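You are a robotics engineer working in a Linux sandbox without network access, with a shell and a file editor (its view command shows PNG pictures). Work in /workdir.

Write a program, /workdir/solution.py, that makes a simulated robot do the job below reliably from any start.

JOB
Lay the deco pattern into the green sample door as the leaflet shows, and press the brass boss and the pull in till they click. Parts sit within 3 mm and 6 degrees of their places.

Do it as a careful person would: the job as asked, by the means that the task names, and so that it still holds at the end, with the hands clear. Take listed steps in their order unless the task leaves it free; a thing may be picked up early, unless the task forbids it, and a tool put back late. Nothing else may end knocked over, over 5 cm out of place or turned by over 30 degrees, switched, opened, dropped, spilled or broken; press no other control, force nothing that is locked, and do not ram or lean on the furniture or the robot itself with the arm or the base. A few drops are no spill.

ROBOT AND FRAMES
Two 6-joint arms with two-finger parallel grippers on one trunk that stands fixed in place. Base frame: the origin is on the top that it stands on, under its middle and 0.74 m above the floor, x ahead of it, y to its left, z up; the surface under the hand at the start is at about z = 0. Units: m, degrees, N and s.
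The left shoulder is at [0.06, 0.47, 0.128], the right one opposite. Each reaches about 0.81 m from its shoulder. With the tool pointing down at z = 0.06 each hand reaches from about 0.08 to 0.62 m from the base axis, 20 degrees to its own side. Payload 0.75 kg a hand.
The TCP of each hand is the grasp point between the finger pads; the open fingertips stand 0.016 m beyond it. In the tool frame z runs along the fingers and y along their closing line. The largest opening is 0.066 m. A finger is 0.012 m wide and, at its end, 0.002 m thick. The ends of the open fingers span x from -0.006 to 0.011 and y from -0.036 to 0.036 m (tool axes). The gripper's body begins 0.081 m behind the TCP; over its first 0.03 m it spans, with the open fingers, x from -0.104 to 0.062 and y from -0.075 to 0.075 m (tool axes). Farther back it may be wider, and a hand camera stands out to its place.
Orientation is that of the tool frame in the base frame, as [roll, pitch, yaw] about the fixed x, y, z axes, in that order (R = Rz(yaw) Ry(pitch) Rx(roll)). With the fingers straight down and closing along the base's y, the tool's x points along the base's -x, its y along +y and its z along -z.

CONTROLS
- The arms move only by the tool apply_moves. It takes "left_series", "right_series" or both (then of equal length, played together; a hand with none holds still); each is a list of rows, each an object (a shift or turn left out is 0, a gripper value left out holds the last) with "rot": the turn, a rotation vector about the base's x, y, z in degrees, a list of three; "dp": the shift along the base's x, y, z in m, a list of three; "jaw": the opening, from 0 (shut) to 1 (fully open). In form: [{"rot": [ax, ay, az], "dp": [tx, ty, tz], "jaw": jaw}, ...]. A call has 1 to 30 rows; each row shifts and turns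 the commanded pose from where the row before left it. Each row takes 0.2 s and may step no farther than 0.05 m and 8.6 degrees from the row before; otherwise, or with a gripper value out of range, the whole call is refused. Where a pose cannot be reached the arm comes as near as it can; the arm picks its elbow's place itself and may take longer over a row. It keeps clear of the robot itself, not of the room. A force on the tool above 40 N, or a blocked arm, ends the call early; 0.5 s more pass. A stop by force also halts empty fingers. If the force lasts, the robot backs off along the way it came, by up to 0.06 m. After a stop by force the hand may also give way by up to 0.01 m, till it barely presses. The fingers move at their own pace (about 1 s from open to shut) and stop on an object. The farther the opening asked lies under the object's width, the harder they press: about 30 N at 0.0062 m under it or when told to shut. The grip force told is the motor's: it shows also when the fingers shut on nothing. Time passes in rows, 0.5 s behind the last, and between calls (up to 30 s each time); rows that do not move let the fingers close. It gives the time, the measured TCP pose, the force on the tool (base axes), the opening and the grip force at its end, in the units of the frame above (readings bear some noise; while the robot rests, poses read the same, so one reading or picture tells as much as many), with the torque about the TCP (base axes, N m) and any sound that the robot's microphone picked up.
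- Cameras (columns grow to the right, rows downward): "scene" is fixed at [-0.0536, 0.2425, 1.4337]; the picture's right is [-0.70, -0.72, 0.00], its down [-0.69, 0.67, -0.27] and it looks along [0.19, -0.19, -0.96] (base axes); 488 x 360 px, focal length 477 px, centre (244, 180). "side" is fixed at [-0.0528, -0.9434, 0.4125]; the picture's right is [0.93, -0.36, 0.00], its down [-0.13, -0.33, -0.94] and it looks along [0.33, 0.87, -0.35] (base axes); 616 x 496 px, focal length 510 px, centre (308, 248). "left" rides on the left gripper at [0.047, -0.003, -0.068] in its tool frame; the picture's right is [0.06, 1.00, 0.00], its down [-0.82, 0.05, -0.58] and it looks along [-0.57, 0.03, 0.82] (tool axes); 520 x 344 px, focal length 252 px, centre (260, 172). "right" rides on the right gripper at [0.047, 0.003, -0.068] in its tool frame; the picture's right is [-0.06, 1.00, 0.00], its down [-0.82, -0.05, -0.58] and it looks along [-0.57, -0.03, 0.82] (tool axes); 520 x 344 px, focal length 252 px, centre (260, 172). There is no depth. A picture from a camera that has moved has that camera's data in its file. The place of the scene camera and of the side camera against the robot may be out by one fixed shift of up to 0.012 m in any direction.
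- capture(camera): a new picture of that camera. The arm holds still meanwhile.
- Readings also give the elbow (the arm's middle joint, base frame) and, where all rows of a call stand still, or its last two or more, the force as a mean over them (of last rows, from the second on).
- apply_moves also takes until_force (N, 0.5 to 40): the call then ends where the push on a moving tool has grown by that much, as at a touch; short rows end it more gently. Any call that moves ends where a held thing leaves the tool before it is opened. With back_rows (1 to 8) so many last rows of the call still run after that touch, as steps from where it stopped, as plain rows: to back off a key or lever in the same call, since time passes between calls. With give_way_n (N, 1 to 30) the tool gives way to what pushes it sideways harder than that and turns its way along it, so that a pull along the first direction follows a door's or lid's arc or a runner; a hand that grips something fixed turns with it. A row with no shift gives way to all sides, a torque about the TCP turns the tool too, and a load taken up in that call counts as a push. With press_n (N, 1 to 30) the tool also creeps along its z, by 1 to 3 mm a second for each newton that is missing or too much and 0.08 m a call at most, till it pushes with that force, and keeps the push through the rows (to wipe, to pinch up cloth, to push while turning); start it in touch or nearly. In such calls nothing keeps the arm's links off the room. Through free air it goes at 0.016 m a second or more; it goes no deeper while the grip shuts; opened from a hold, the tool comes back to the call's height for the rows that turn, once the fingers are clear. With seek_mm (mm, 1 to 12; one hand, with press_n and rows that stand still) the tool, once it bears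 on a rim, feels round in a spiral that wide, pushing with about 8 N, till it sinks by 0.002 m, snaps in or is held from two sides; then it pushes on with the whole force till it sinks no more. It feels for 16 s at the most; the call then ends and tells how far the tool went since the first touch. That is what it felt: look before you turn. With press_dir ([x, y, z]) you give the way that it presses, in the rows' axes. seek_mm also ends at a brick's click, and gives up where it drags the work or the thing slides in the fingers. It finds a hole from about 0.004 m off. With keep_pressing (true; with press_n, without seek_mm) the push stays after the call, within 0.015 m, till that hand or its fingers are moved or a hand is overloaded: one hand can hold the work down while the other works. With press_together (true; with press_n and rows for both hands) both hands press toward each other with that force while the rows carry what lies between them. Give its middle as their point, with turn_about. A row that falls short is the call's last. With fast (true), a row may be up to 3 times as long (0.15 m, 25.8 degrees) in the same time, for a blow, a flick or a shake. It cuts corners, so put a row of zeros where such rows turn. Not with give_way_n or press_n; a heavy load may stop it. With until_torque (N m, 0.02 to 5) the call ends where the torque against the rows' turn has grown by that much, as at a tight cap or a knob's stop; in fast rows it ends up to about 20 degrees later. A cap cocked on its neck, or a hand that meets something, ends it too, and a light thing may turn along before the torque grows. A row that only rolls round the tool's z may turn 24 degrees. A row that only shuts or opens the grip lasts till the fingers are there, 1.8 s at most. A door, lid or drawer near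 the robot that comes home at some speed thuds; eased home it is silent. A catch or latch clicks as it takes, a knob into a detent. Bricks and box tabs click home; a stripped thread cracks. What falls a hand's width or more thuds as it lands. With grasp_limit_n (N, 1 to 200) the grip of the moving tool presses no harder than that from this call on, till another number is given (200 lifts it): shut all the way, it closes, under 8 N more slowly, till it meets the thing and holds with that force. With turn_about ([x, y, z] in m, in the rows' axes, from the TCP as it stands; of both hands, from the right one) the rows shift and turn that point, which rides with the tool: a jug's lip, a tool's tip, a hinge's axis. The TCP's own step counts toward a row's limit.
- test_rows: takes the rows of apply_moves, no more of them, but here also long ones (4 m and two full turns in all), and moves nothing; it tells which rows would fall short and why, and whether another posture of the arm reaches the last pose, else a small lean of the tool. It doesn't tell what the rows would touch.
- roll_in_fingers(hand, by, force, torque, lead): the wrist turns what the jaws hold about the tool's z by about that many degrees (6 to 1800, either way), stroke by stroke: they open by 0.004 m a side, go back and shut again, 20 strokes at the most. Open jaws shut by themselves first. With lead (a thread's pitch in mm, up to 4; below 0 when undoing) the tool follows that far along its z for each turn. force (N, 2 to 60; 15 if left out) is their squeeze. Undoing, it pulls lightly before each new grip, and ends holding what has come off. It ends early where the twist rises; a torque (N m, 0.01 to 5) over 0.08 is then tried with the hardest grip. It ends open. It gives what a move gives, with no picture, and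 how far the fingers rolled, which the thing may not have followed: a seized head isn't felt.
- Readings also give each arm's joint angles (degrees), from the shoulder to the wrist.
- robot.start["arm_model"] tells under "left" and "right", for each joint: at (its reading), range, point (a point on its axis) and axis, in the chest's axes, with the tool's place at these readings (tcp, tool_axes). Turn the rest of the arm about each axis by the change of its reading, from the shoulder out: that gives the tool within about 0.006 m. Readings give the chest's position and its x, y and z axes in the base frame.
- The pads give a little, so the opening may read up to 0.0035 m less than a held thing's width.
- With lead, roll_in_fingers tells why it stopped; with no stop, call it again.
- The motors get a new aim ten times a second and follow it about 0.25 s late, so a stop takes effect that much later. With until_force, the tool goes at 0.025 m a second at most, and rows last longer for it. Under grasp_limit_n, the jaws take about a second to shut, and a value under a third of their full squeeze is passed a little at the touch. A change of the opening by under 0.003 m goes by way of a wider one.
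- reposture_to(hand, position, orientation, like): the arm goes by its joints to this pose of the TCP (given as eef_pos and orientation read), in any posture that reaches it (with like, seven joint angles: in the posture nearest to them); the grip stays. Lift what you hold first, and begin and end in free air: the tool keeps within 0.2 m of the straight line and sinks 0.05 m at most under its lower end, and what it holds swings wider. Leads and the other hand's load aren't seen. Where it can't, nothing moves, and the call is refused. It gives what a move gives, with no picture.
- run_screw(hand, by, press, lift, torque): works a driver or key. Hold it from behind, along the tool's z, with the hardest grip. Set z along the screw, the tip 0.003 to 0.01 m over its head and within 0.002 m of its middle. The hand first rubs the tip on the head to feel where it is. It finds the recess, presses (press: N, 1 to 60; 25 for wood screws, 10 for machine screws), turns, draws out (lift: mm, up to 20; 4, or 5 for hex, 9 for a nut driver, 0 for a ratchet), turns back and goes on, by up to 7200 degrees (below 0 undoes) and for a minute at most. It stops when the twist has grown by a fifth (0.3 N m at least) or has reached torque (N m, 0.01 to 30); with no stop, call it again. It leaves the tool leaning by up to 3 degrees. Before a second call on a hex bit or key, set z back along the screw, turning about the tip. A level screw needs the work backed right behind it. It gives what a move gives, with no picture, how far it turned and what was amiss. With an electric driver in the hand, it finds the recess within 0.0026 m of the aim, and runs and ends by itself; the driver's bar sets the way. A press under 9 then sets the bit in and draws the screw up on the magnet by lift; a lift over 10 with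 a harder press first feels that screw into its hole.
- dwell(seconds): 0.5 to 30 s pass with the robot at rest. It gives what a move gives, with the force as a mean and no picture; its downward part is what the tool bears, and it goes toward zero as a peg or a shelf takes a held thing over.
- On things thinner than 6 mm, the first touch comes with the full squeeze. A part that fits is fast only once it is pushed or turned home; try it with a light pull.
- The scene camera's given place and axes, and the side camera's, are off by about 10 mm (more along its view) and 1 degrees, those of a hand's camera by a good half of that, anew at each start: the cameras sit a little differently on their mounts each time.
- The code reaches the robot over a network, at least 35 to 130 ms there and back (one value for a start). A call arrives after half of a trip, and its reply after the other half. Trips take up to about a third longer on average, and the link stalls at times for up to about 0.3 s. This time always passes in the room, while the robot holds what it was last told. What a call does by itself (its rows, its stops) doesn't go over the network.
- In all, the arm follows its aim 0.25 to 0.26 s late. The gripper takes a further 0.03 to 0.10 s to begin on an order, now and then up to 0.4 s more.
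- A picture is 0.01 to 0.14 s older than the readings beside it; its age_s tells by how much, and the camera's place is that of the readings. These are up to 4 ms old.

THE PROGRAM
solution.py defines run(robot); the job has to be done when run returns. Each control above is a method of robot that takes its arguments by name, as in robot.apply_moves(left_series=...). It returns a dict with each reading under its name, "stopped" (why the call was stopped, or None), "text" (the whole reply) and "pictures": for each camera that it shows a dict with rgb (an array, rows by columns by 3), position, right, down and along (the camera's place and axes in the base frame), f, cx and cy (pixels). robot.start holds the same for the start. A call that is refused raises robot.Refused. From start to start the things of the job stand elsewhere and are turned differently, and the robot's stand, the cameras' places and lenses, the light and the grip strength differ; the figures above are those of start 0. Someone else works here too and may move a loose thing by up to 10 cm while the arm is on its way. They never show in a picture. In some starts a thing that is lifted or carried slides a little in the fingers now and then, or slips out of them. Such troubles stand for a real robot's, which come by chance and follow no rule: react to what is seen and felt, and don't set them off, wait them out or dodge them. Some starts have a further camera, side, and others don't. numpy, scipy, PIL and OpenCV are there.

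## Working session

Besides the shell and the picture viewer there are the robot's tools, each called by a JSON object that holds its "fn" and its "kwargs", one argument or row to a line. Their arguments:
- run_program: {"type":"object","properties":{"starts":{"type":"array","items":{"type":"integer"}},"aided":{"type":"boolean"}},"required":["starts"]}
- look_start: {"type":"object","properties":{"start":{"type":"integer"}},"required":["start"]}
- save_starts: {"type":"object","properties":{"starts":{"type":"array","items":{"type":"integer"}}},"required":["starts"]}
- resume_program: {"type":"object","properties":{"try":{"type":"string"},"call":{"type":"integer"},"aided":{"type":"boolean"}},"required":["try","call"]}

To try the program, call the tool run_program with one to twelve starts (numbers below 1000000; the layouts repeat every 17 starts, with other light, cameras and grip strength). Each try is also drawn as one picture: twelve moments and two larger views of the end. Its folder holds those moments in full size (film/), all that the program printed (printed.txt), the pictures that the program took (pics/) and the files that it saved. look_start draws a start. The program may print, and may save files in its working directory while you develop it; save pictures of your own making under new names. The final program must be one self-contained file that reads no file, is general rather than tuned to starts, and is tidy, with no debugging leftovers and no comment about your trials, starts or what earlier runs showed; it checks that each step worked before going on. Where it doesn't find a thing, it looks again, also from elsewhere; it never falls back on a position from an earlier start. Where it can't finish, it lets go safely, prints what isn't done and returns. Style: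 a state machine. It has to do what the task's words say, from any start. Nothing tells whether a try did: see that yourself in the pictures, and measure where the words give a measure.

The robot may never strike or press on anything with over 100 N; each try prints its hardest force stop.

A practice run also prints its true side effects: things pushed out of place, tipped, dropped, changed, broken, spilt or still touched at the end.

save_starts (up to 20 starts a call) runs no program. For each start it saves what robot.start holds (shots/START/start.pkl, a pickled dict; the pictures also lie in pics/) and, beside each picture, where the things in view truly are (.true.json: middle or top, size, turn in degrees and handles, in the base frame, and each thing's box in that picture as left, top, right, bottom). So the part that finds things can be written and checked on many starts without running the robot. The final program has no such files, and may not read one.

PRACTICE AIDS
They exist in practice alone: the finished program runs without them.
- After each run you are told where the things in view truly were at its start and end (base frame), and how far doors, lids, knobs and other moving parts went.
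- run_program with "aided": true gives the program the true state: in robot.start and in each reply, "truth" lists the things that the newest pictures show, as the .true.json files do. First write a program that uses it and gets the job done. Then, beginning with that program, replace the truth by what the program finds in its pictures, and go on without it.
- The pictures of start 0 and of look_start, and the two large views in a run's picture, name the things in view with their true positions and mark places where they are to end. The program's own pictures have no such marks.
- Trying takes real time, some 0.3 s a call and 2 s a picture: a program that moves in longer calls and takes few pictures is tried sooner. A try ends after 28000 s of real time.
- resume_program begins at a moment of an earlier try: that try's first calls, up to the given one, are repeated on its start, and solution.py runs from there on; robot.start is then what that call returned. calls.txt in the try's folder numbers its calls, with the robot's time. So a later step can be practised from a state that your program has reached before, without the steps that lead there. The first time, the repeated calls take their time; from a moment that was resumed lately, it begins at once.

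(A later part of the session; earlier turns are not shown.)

View /workdir/v/a.png

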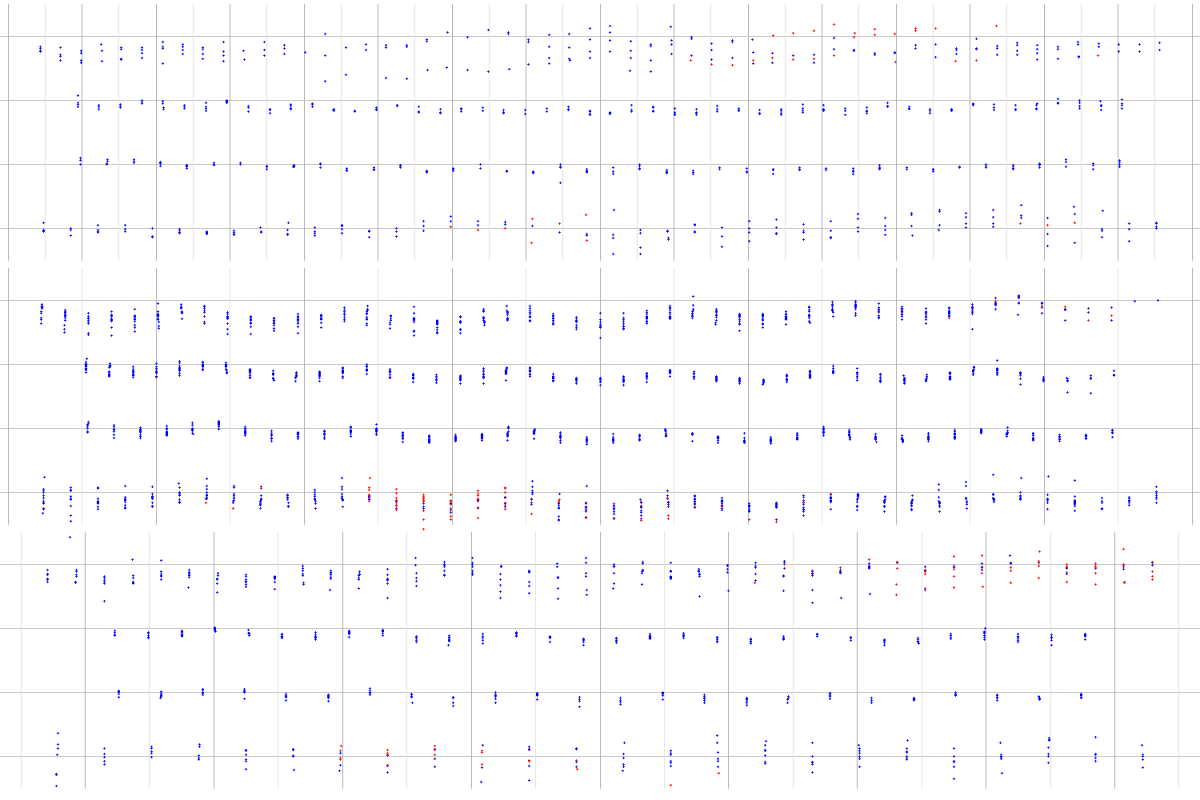

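View /workdir/v/b.png

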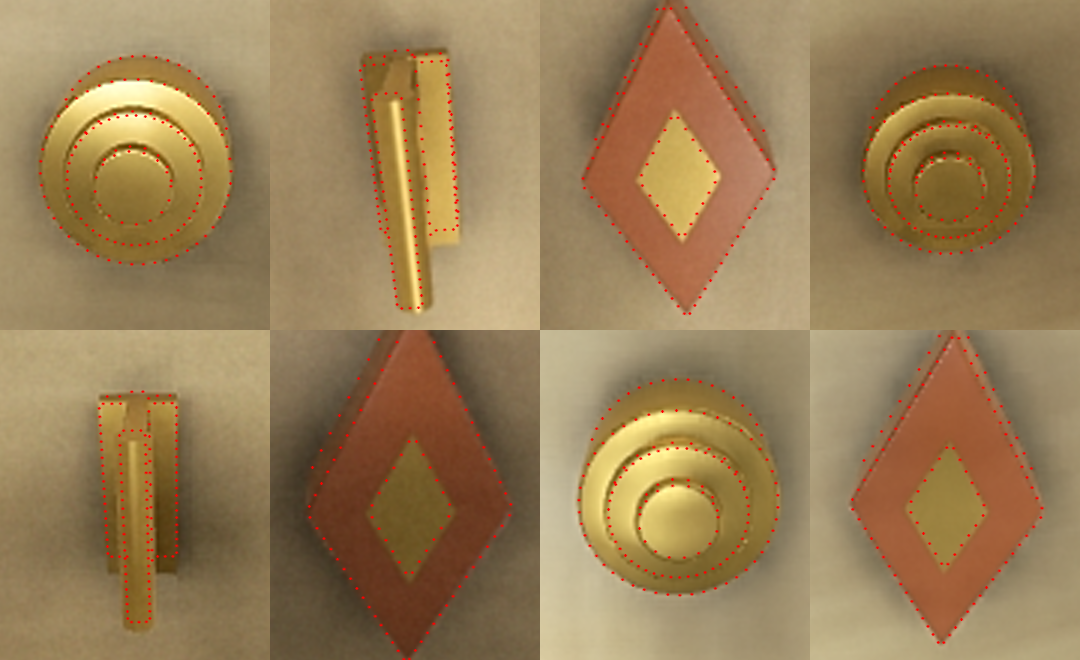

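```bash
cd /workdir && ls -la && ls src runs v | head -150 && wc -l src/*
```

```text
total 141076
drwxr-xr-x  8 agent agent      4096 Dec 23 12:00 .
drwxr-xr-x 22 root  root       4096 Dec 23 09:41 ..
-rwxr-xr-x  1 agent agent        52 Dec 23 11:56 build.sh
-rw-r--r--  1 agent agent     51380 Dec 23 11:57 cal0.pkl
-rw-r--r--  1 agent agent     19408 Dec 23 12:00 cals.pkl
-rw-r--r--  1 agent agent      6398 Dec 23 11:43 door0.pkl
-rw-r--r--  1 agent agent      1451 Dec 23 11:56 dv.py
-rw-r--r--  1 agent agent       641 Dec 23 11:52 finger0.pkl
-rw-r--r--  1 agent agent      4811 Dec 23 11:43 fitdoor.py
-rw-r--r--  1 agent agent      3106 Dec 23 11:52 fitfinger.py
-rw-r--r--  1 agent agent     30530 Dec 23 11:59 lib.py
-rw-r--r--  1 agent agent       835 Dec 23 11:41 mont.py
-rw-r--r--  1 agent agent      2968 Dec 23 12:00 o.txt
-rw-r--r--  1 agent agent 144244275 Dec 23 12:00 pfits.pkl
drwxr-xr-x  2 agent agent      4096 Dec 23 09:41 pics
drwxr-xr-x  8 agent agent      4096 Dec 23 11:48 runs
drwxr-xr-x 19 agent agent      4096 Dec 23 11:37 shots
-rw-r--r--  1 agent agent      4404 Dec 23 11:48 solution.py
drwxr-xr-x  2 agent agent      4096 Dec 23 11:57 src
drwxr-xr-x  3 agent agent      4096 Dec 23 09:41 start0
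-rw-r--r--  1 agent agent      1681 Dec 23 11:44 t1.py
-rw-r--r--  1 agent agent      1468 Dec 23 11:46 t2.py
-rw-r--r--  1 agent agent       623 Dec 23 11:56 t3.py
-rw-r--r--  1 agent agent      1556 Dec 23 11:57 t4.py
-rw-r--r--  1 agent agent      1632 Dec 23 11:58 t5.py
-rw-r--r--  1 agent agent      1833 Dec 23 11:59 t6.py
-rw-r--r--  1 agent agent      1927 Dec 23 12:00 t7.py
drwxr-xr-x  2 agent agent      4096 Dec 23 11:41 v
runs:
002_start16
003_start0
005_start1
005_start11
005_start4
005_start6

src:
10_head.py
20_shapes.py
30_vision.py
35_search.py
40_kin.py
kin0.py

v:
a.png
b.png
left.png
right.png
sc0.png
sc1.png
scene.png
sd0.png
sd1.png
side.png
   97 src/10_head.py
  234 src/20_shapes.py
  191 src/30_vision.py
   54 src/35_search.py
  113 src/40_kin.py
   45 src/kin0.py
  734 total
```

```bash
cd /workdir && cat src/10_head.py src/20_shapes.py
```

```text
"""Lay the deco pattern into the sample door and press the boss and the pull home.

The arms' readings are only roughly true, so all fine work goes by the hand cameras:
outline models of the fingers, the door and the parts are fitted to their pictures.
A state machine (class Job) takes the parts in the order of the leaflet.

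Units are metres, radians and newtons. A pose is a 4 x 4 matrix. A twist is a rotation
vector followed by a shift.
"""
from collections import namedtuple
from itertools import product

import cv2
import numpy as np
from scipy.ndimage import gaussian_filter1d, maximum_filter1d
from scipy.spatial.transform import Rotation

cv2.setNumThreads(1)

MM = 0.001
DEG = np.pi / 180
UP = np.array([0.0, 0.0, 1.0])
DOWN = np.diag([-1.0, 1.0, -1.0])  # the tool's axes with the fingers straight down


# ---------------------------------------------------------------------------- poses

def rot(vector):
    return cv2.Rodrigues(np.array(vector, float))[0]


def rot_z(angle):
    return rot([0, 0, angle])


def rot_vector(matrix):
    return Rotation.from_matrix(matrix).as_rotvec()


def pose(rotation=np.eye(3), position=(0, 0, 0)):
    result = np.eye(4)
    result[:3, :3], result[:3, 3] = rotation, position
    return result


def shift(x=0.0, y=0.0, z=0.0):
    return pose(position=(x, y, z))


def flat_pose(x, y, yaw, z=0.0):
    return pose(rot_z(yaw), (x, y, z))


def inv(frame):
    return pose(frame[:3, :3].T, -frame[:3, :3].T @ frame[:3, 3])


def apply(frame, points):
    return np.asarray(points) @ frame[:3, :3].T + frame[:3, 3]


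def from_twist(twist):
    return pose(rot(twist[:3]), twist[3:])


def to_twist(frame):
    return np.r_[rot_vector(frame[:3, :3]), frame[:3, 3]]


def yaw_of(frame):
    return np.arctan2(frame[1, 0], frame[0, 0])


def tilt_of(frame):
    return np.arccos(min(abs(frame[2, 2]), 1.0))


def levelled(frame, z=0.0):
    return flat_pose(frame[0, 3], frame[1, 3], yaw_of(frame), z)


def wrap(angle):
    return (angle + np.pi) % (2 * np.pi) - np.pi


def norm(vectors):
    return np.linalg.norm(vectors, axis=-1)


def unit(vectors):
    return vectors / np.maximum(norm(vectors), 1e-12)[..., None]


def spread(turn, move):
    """Standard deviations of a twist, from degrees and millimetres (one or three of each)."""
    return np.r_[np.broadcast_to(turn, 3) * DEG, np.broadcast_to(move, 3) * MM]


# --------------------------------------------------------------------------- shapes

def arc_line(radius, half_angle, facets, middle):
    """Corners of a faceted arc, anticlockwise, whose centre lies at (0, -middle)."""
    angles = np.linspace(-half_angle, half_angle, facets + 1)
    return np.c_[-radius * np.sin(angles), radius * np.cos(angles) - middle]


def circle(radius, facets=24):
    angles = np.arange(facets) * 2 * np.pi / facets
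    return radius * np.c_[np.cos(angles), np.sin(angles)]


def rectangle(length, width):
    return np.array([[1, -1], [1, 1], [-1, 1], [-1, -1]]) * [length / 2, width / 2]


def rhombus(length, width):
    return np.array([[1, 0], [0, 1], [-1, 0], [0, -1]]) * [length / 2, width / 2]


def widened(outline, margin):
    along = unit(np.roll(outline, -1, 0) - outline)
    after = np.c_[along[:, 1], -along[:, 0]]
    before = np.roll(after, 1, 0)
    return outline + margin * (before + after) / (1 + (before * after).sum(1))[:, None]


def trace(corners, z, step, closed=True):
    """Points spaced along an anticlockwise outline, and its outward normals there."""
    ends = np.roll(corners, -1, 0) if closed else corners[1:]
    points, normals = [], []
    for start, end in zip(corners, ends):
        count = max(1, round(norm(end - start) / step))
        along = unit(end - start)
        for share in (np.arange(count) + 0.5) / count:
            points.append([*(start + share * (end - start)), z])
            normals.append([along[1], -along[0], 0.0])
    return np.array(points), np.array(normals)


class Marks:
    """Model points on edges and lines that a camera can see.

    Each has its line's direction and a direction across it. `half` is half the width of a
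    thin line (0 for an edge), `wall` the height of the wall below a top rim (minus that,
    at the wall's foot), and `falls` tells that the picture gets darker across the edge.
    """

    FIELDS = ("points", "along", "across", "half", "wall", "falls")

    def __init__(self, points, across, along=None, half=0.0, wall=0.0, falls=False):
        self.points, self.across = points, across
        self.along = np.cross(UP, across) if along is None else along
        self.half, self.wall, self.falls = (
            np.broadcast_to(value, len(points)) for value in (half, wall, falls))

    def __len__(self):
        return len(self.points)

    def __getitem__(self, chosen):
        return Marks(**{name: getattr(self, name)[chosen] for name in self.FIELDS})

    def moved(self, frame):
        turn = frame[:3, :3].T
        return Marks(apply(frame, self.points), self.across @ turn, self.along @ turn,
                     self.half, self.wall, self.falls)

    @classmethod
    def joined(cls, several):
        return cls(**{name: np.concatenate([getattr(marks, name) for marks in several])
                      for name in cls.FIELDS})


class Prism:
    """An upright solid with an outline, and a map of the distance from that outline."""

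    CELL = 0.25 * MM

    def __init__(self, outline, low, high, step):
        self.outline, self.low, self.high = outline, low, high
        self.corner = outline.min(0) - 40 * MM
        columns, rows = ((np.ptp(outline, axis=0) + 80 * MM) / self.CELL).astype(int)
        solid = np.zeros((rows, columns), np.uint8)
        cells = np.round((outline - self.corner) / self.CELL * 16).astype(np.int32)
        cv2.fillPoly(solid, [cells], 1, shift=4)
        self.distances = self.CELL * (cv2.distanceTransform(1 - solid, cv2.DIST_L2, 5)
                                      - cv2.distanceTransform(solid, cv2.DIST_L2, 5) + 0.5)
        self.rim = Marks(*trace(outline, high, step), wall=high - low)
        self.foot = Marks(*trace(outline, low, 1.5 * step), wall=low - high)

    def distance(self, points):
        """How far points lie outside the outline; it levels off beyond 40 mm."""
        cells = np.round((points[..., :2] - self.corner) / self.CELL).astype(int)
        rows, columns = self.distances.shape
        return self.distances[cells[..., 1].clip(0, rows - 1), cells[..., 0].clip(0, columns - 1)]

    def hides(self, points, eye, margin):
        low = np.clip((self.low - points[:, 2]) / (eye[2] - points[:, 2]), 0, 1)
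        high = np.clip((self.high - 0.2 * MM - points[:, 2]) / (eye[2] - points[:, 2]), 0, 1)
        shares = low[:, None] + (high - low)[:, None] * np.linspace(0, 1, 7)
        rays = points[:, None] + shares[..., None] * (eye - points)[:, None]
        return (high > low) & (self.distance(rays).min(1) < margin)


Hold = namedtuple("Hold", "x y yaw width depth cost")  # a place for the fingertips on a part


class Kind:
    """One sort of part. Its frame lies in its underside, with x along its length."""

    def __init__(self, name, colour, prisms, inlays, holds, turns=1, clicks=False):
        self.name, self.colour, self.prisms, self.holds = name, colour, prisms, holds
        self.turns = turns  # how many equal ways it fits its pocket; 0 for a round part
        self.clicks = clicks
        self.outline = prisms[0].outline
        self.height = prisms[-1].high
        self.radius = max(norm(prism.outline).max() for prism in prisms)
        self.marks = Marks.joined(
            [marks for prism in prisms for marks in (prism.rim, prism.foot)] + inlays)

    def distance(self, points):
        return self.prisms[0].distance(points)

    def hides(self, points, eye, margin):
        return np.any([prism.hides(points, eye, margin) for prism in self.prisms], axis=0)

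    def seen_marks(self, eye):
        marks = self.marks
        facing = ((eye - marks.points) * marks.across).sum(1) > 0
        return marks[(facing | (marks.wall >= 0)) & ~self.hides(marks.points, eye, -0.4 * MM)]


def arc_kind(name, colour, inner, outer, half_angle, facets, inlay, hold_angles):
    middle, width = (inner + outer) / 2, outer - inner
    outline = np.vstack([arc_line(outer, half_angle, facets, middle),
                         arc_line(inner, half_angle, facets, middle)[::-1]])
    offset, line_width, line_angle, line_facets = inlay
    inlays = []
    for radius in (middle - offset, middle + offset):
        line = arc_line(radius, line_angle, line_facets, middle)
        inlays.append(Marks(*trace(line, PART_HEIGHT, 2.5 * MM, False), half=line_width / 2))
    holds = [Hold(-middle * np.sin(angle), middle * (np.cos(angle) - 1), angle, width,
                  9 * MM, 0.0) for angle in np.array(hold_angles) * DEG]
    kind = Kind(name, colour, [Prism(outline, 0, PART_HEIGHT, 2.5 * MM)], inlays, holds)
    kind.middle = middle
    return kind


PART_HEIGHT = 17 * MM
RING = arc_kind("gold half ring", "gold", 35 * MM, 53 * MM, 77 * DEG, 14,
                (3.6 * MM, 1.5 * MM, 72 * DEG, 10), (0,))
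TEAL = arc_kind("long teal arc", "teal", 72 * MM, 94 * MM, 38.5 * DEG, 7,
                (3.65 * MM, 2.0 * MM, 35.5 * DEG, 5), (0,))
CREAM = arc_kind("long cream arc", "cream", 72 * MM, 94 * MM, 38.5 * DEG, 7,
                 (3.65 * MM, 2.0 * MM, 35.5 * DEG, 5), (0,))
GREEN = arc_kind("short green arc", "green", 40 * MM, 60 * MM, 44 * DEG, 8,
                 (3.6 * MM, 2.0 * MM, 39 * DEG, 6), (0,))
DIAMOND = Kind("orange diamond", "orange", [Prism(rhombus(54 * MM, 32 * MM), 0, PART_HEIGHT, 2 * MM)],
               [Marks(*trace(rhombus(22 * MM, 13 * MM), PART_HEIGHT, 2 * MM))], [], turns=2)
BOSS = Kind("round brass boss", "gold",
            [Prism(circle(16.5 * MM, 48), 0, 17 * MM, 2 * MM),
             Prism(circle(11.5 * MM), 17 * MM, 19.5 * MM, 2 * MM),
             Prism(circle(6.5 * MM, 16), 19.5 * MM, 22 * MM, 2 * MM)], [], [], turns=0, clicks=True)
PULL = Kind("brass tab pull", "gold",
            [Prism(rectangle(30 * MM, 14 * MM), 0, 5 * MM, 1.5 * MM),
             Prism(rectangle(34 * MM, 4 * MM), 5 * MM, 28 * MM, 1.5 * MM)], [], [], turns=2, clicks=True)
KINDS = (BOSS, RING, TEAL, CREAM, GREEN, DIAMOND, PULL)

DOOR_OUTLINE = rectangle(250 * MM, 340 * MM)
DOOR_TOP = 21 * MM
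POCKET_FLOOR = 16.8 * MM
CLEARANCE = 0.7 * MM


class Pocket:
    """A part's place in the door's frame: x away from the robot, origin on the table."""

    def __init__(self, kind, where, x, y, yaw):
        self.kind, self.name = kind, f"{kind.name} ({where})"
        self.seat = flat_pose(x, y, yaw, POCKET_FLOOR)
        points, normals = trace(widened(kind.outline, CLEARANCE), 0.0, 3 * MM)
        self.floor = Marks(points, normals, falls=True).moved(self.seat)

    def seen_marks(self, eye):
        """The outline of the pale floor: its own edge, or the rim where that hides it."""
        floor = self.floor
        behind_rim = ((eye - floor.points) * floor.across).sum(1) > 0
        points = floor.points + np.outer(behind_rim, UP * (DOOR_TOP - POCKET_FLOOR))
        return Marks(points, floor.across, falls=True)


def arc_pocket(kind, where, direction, x=0.0, y=0.0):
    angle = direction * DEG
    return Pocket(kind, where, x + kind.middle * np.cos(angle), y + kind.middle * np.sin(angle),
                  angle - np.pi / 2)


# The pattern, step by step as the leaflet numbers it.
STEPS = (
    [Pocket(BOSS, "middle", 0, 0, 0)],
    [arc_pocket(RING, "left", 90), arc_pocket(RING, "right", -90)],
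    [arc_pocket(TEAL, "far", 0), arc_pocket(TEAL, "near", 180)],
    [arc_pocket(CREAM, "left", 90), arc_pocket(CREAM, "right", -90)],
    [arc_pocket(GREEN, "far left", -135, 113 * MM, 158 * MM),
     arc_pocket(GREEN, "far right", 135, 113 * MM, -158 * MM),
     arc_pocket(GREEN, "near left", -45, -113 * MM, 158 * MM),
     arc_pocket(GREEN, "near right", 45, -113 * MM, -158 * MM)],
    [Pocket(DIAMOND, "left", 0, 135 * MM, 0), Pocket(DIAMOND, "right", 0, -135 * MM, 0)],
    [Pocket(PULL, "far edge", 113 * MM, -49 * MM, np.pi / 2)],
)
POCKETS = [pocket for step in STEPS for pocket in step]
DOOR_SLAB = Prism(DOOR_OUTLINE, 2 * MM, DOOR_TOP, 6 * MM)

# Corners of a finger's outline in the tool frame, with y counted from its gripping face:
# up the camera's side, both corners of the tip, up the far side.
FINGER = np.array([[12.93, 14.23, -14], [7.14, 0.12, 16], [-2.88, -0.12, 15.08],
                   [-13.71, 2.92, -14.92]]) * MM
TIP = np.array([2.1, 0.0, 16.0]) * MM  # midway between the fingertips
WIDEST = 66 * MM


def finger_marks(opening):
    marks = []
    for side, (first, count) in product((1, -1), ((0, 24), (1, 10), (2, 24))):
        corners = (FINGER + [0, opening / 2, 0]) * [1, side, 1]
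        start, end = corners[first], corners[first + 1]
        points = start + np.linspace(0.08, 0.92, count)[:, None] * (end - start)
        across = np.tile([-0.3 * (first == 0), side, 0.0], (count, 1))
        across = across if first else np.tile([-1.0, 0.0, -0.3], (count, 1))
        marks.append(Marks(points, across, np.tile(unit(end - start), (count, 1)), falls=True))
    return Marks.joined(marks)
```

```bash
cd /workdir && cat src/30_vision.py src/35_search.py
```

```text
# --------------------------------------------------------------------------- vision

def camera_pose(picture):
    axes = np.array([picture["right"], picture["down"], picture["along"]], float).T
    left, _, right = np.linalg.svd(axes)
    return pose(left @ right, picture["position"])


class View:
    """A picture, the best known pose of its camera, and the pixels that show no fingers."""

    def __init__(self, picture, frame):
        self.image = np.asarray(picture["rgb"], np.float32)
        self.frame = frame
        self.focal = picture["f"]
        self.centre = np.array([picture["cx"], picture["cy"]]) - 0.5
        self.clear = np.zeros(self.image.shape[:2], np.uint8)
        self.clear[2:-2, 2:-2] = 1

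    @property
    def eye(self):
        return self.frame[:3, 3]

    def project(self, points):
        seen = (points - self.eye) @ self.frame[:3, :3]
        return seen[..., :2] / np.maximum(seen[..., 2:], 1e-3) * self.focal + self.centre

    def colours(self, pixels):
        return cv2.remap(self.image, pixels.astype(np.float32), None, cv2.INTER_LINEAR,
                         borderMode=cv2.BORDER_REPLICATE)

    def shows(self, pixels):
        rows, columns = self.clear.shape
        cells = np.round(pixels).astype(int)
        return self.clear[cells[..., 1].clip(0, rows - 1), cells[..., 0].clip(0, columns - 1)] > 0

    def mask_fingers(self, tool, opening):
        covered = np.zeros_like(self.clear)
        for side in (1, -1):
            corners = self.project(apply(tool, (FINGER + [0, opening / 2, 0]) * [1, side, 1]))
            near, far = (corners[tip] + 900 * unit(corners[up] - corners[tip])
                         for up, tip in ((0, 1), (3, 2)))
            outline = np.array([near, corners[1], corners[2], far, (near + far) - corners[1]])
            cv2.fillPoly(covered, [np.round(outline).astype(np.int32)], 1)
        self.clear[cv2.dilate(covered, np.ones((7, 7), np.uint8)) > 0] = 0


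class Probe:
    """How edge-like the picture is along the normals of projected marks."""

    STEP = 0.5  # pixels between samples

    def __init__(self, view, marks, reach):
        pixels = view.project(marks.points)
        along = unit(view.project(marks.points + 0.1 * MM * marks.along) - pixels)
        across = (view.project(marks.points + 0.1 * MM * marks.across) - pixels) / (0.1 * MM)
        normals = np.c_[along[:, 1], -along[:, 0]]
        scale = (across * normals).sum(1)
        self.view, self.marks, self.pixels = view, marks, pixels
        self.normals = normals * np.sign(scale)[:, None]
        self.offsets = np.arange(-reach - 5, reach + 5 + self.STEP / 2, self.STEP)
        rays = pixels[:, None] + self.offsets[:, None] * self.normals[:, None]
        colours = view.colours(rays)
        slopes = gaussian_filter1d(colours, 1.4, axis=1, order=1) / self.STEP
        sharp = slopes - gaussian_filter1d(slopes, 7.0, axis=1)
        contrast = norm(sharp) / np.sqrt(3)
        contrast[marks.falls] = np.maximum(-slopes[marks.falls, :, 0], 0)
        lines = marks.half > 0
        if lines.any():
            half = np.maximum(marks.half[lines] * abs(scale[lines]), 1.0) / self.STEP
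            index = np.arange(len(self.offsets)) + np.zeros((len(half), 1), int)
            sides = [np.take_along_axis(
                slopes[lines], (index + sign * np.round(half).astype(int)[:, None]).clip(
                    0, len(self.offsets) - 1)[..., None], 1) for sign in (-1, 1)]
            contrast[lines] = np.sqrt(np.maximum(-(sides[0] * sides[1]).mean(2), 0))
        self.contrast = contrast * view.shows(rays)
        level = gaussian_filter1d(colours.mean(2), 6.0, axis=1)
        faint = np.where(marks.falls, 2.5, 1.0)[:, None] * (1.0 + 0.014 * level)
        crests = self.contrast >= maximum_filter1d(self.contrast, 5, axis=1)
        self.strength = crests * self.contrast ** 2 / (self.contrast ** 2 + faint ** 2)
        foot = view.project(marks.points - np.outer(marks.wall, UP)) - pixels
        facing = ((view.eye - marks.points) * marks.across).sum(1) > 0
        wall = abs((foot * self.normals).sum(1)) * facing
        self.noise = np.where((wall > 0.3) & (wall < 3), 0.6 + 0.5 * wall, 0.5)
        self.noise = np.where(lines, 0.35, self.noise) * np.where(marks.wall < 0, 1.5, 1.0)

    def jacobian(self, pivot):
        """Pixels that each mark moves along its normal, for a twist in the pivot's frame."""
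        axes = pivot[:3, :3]
        arms = self.marks.points - pivot[:3, 3]
        motions = [np.cross(axis, arms) for axis in axes.T] + list(axes.T)
        return np.stack([((self.view.project(self.marks.points + 1e-5 * motion) - self.pixels)
                          * self.normals).sum(1) / 1e-5 for motion in motions], axis=1)

    def softened(self, blur):
        """For each offset, the strength of the best edge nearby, fading over `blur` pixels."""
        result = self.strength.copy()
        for steps in range(1, min(int(2.5 * blur / self.STEP), len(self.offsets) - 1) + 1):
            faded = self.strength * np.exp(-0.5 * (steps * self.STEP / blur) ** 2)
            np.maximum(result[:, steps:], faded[:, :-steps], out=result[:, steps:])
            np.maximum(result[:, :-steps], faded[:, steps:], out=result[:, :-steps])
        return result

    def support(self, offsets, table):
        index = ((offsets - self.offsets[0]) / self.STEP + 0.5).astype(np.int32)
        return table[np.arange(len(table)), index.clip(0, len(self.offsets) - 1)]

    def nearest(self, blur):
        """For each mark, the offset and the strength of the best edge nearby."""
        rows = np.arange(len(self.strength))
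        faded = self.strength * np.exp(-0.5 * (self.offsets / blur) ** 2)
        best = faded[:, 1:-1].argmax(1) + 1
        before, peak, after = (self.contrast[rows, best + k] for k in (-1, 0, 1))
        fine = 0.5 * (before - after) / np.minimum(before - 2 * peak + after, -1e-6)
        return self.offsets[best] + self.STEP * fine.clip(-0.5, 0.5), faded[rows, best]


# quality: the share of the marks in view that lie on edges; sigma: what doubt remains.
Fit = namedtuple("Fit", "frame quality count information sigma")


def fit_model(view, seen_marks, guess, sigma, pivot=None, loose=1.0):
    """Fit a model's pose to a picture.

    seen_marks(eye) gives its marks for a camera place in the model's frame. `sigma` is the
    doubt in the guess, as a twist in the frame `pivot`. A swarm of trial poses finds the
    right edges within `loose` times that doubt, and least squares settle on them.
    """
    pivot = guess if pivot is None else pivot
    hung = inv(pivot) @ guess

    def probe_at(twist, reach):
        frame = pivot @ from_twist(twist) @ hung
        marks = seen_marks(apply(inv(frame), view.eye)).moved(frame)
        marks = marks[view.shows(view.project(marks.points))]
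        if len(marks) < 12:
            return None, None
        return Probe(view, marks, reach), pose(pivot[:3, :3], (pivot @ from_twist(twist))[:3, 3])

    lost = Fit(guess, 0.0, 0, np.zeros((6, 6)), sigma)
    random = np.random.default_rng(0)
    twist, wide = np.zeros(6), sigma * loose
    for scatter in (1.0, 0.3):
        probe, centre = probe_at(twist, 3)
        if probe is None:
            return lost
        jacobian = probe.jacobian(centre)
        swing = np.median(norm(jacobian * wide)) * scatter
        probe, _ = probe_at(twist, int(min(3.5 * swing + 3, 60)))
        some = slice(None, None, 1 + len(jacobian) // 250)
        swarm = random.normal(size=(2000, 6)) * wide * scatter
        blur = max(swing / 3, 1.0)
        while True:
            support = probe.support((swarm @ jacobian[some].T).astype(np.float32),
                                    probe.softened(blur)[some]).mean(1)
            support -= 0.004 * (((twist + swarm) / wide) ** 2).sum(1)
            best = swarm[np.argsort(-support)[:40]]
            if blur < 0.9:
                break
            blur *= 0.65
            shape = np.linalg.cholesky(np.linalg.inv(
                jacobian.T @ jacobian / len(jacobian) / (0.7 * blur) ** 2
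                + np.diag(4 / (wide * scatter) ** 2)))
            swarm = np.vstack([best, np.repeat(best, 20, 0) + random.normal(size=(800, 6)) @ shape.T])
        twist = twist + best[0]
    for blur in (2.0, 1.5, 1.0, 1.0):
        probe, centre = probe_at(twist, 2)
        if probe is None:
            return lost
        jacobian = probe.jacobian(centre)
        offsets, strength = probe.nearest(blur)
        step = np.zeros(6)
        for _ in range(4):
            misses = (offsets - jacobian @ step) / probe.noise
            weights = strength / probe.noise ** 2 / (1 + (misses / blur) ** 2) / 4
            information = jacobian.T @ (weights[:, None] * jacobian)
            posterior = np.linalg.inv(information + np.diag(sigma ** -2.0))
            step = posterior @ (jacobian.T @ (weights * offsets) - twist / sigma ** 2)
        twist = twist + step
    return Fit(pivot @ from_twist(twist) @ hung, float(strength.mean()), len(strength),
               information, np.sqrt(np.diag(posterior)))


def door_marks(eye, seated):
    """The door's marks, given the parts in it as {pocket: pose in the door's frame}."""
    rim = DOOR_SLAB.rim
    rim = rim[((eye - rim.points) * rim.across).sum(1) < 0]
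    marks = [rim] + [pocket.seen_marks(eye) for pocket in POCKETS if pocket not in seated]
    return Marks.joined(marks)


class TopView:
    """A view laid flat onto a level plane: rows run along y and columns along x."""

    def __init__(self, view, z, low, high, cell):
        self.low, self.cell = np.array(low, float), cell
        xs, ys = np.meshgrid(np.arange(low[0], high[0], cell), np.arange(low[1], high[1], cell))
        self.points = np.dstack([xs, ys, np.full_like(xs, z)])
        pixels = view.project(self.points)
        self.valid = view.shows(pixels) & ((self.points - view.eye) @ view.frame[:3, 2] > 0.02)
        pixel_size = view.eye[2] / view.focal
        image = cv2.GaussianBlur(view.image, (0, 0), max(0.4 * cell / pixel_size, 0.3))
        self.image = cv2.remap(image, pixels.astype(np.float32), None, cv2.INTER_LINEAR,
                               borderMode=cv2.BORDER_REPLICATE)

    def patch(self, radius, yaw):
        """The points of a square template, in the frame of a thing turned by yaw."""
        count = int(radius / self.cell) + 1
        xs, ys = np.meshgrid(*[np.arange(-count, count + 1) * self.cell] * 2)
        return np.dstack([xs, ys, 0 * xs]) @ rot_z(yaw)

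    def sweep(self, features, template, yaws):
        """For each cell, the best match of template(yaw) with the features, and its yaw."""
        best = np.full(features.shape[:2], -np.inf, np.float32)
        best_yaw = np.zeros(best.shape)
        for yaw in yaws:
            kernel = template(yaw).astype(np.float32)
            pad = [len(kernel) // 2] * 4
            padded = cv2.copyMakeBorder(features.astype(np.float32), *pad, cv2.BORDER_CONSTANT)
            score = cv2.matchTemplate(padded, kernel, cv2.TM_CCORR)
            best_yaw[score > best] = yaw
            best = np.maximum(best, score)
        return best, best_yaw


def guess_door(view, low, high, yaws, seated=()):
    """A rough pose of the door, from where the picture is green."""
    top = TopView(view, DOOR_TOP, low, high, 4 * MM)
    red, green = top.image[..., 0], top.image[..., 1]
    greenness = np.clip(12 * ((green - red) / (green + red + 10) - 0.03), -1, 1) * top.valid

    def template(yaw):
        points = top.patch(0.25, yaw)
        outside = DOOR_SLAB.distance(points)
        kernel = 1.0 * (outside < 0) - 1.0 * ((outside > 0) & (outside < 25 * MM))
        for pocket in POCKETS:
            inside = pocket.kind.distance(apply(inv(pocket.seat), points)) < CLEARANCE
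            kernel[inside] = 0 if pocket in seated else -2
        return kernel / abs(kernel).sum()

    score, yaw = top.sweep(greenness, template, yaws)
    cell = np.unravel_index(score.argmax(), score.shape)
    return flat_pose(*top.points[cell][:2], yaw[cell]), float(score[cell])
```

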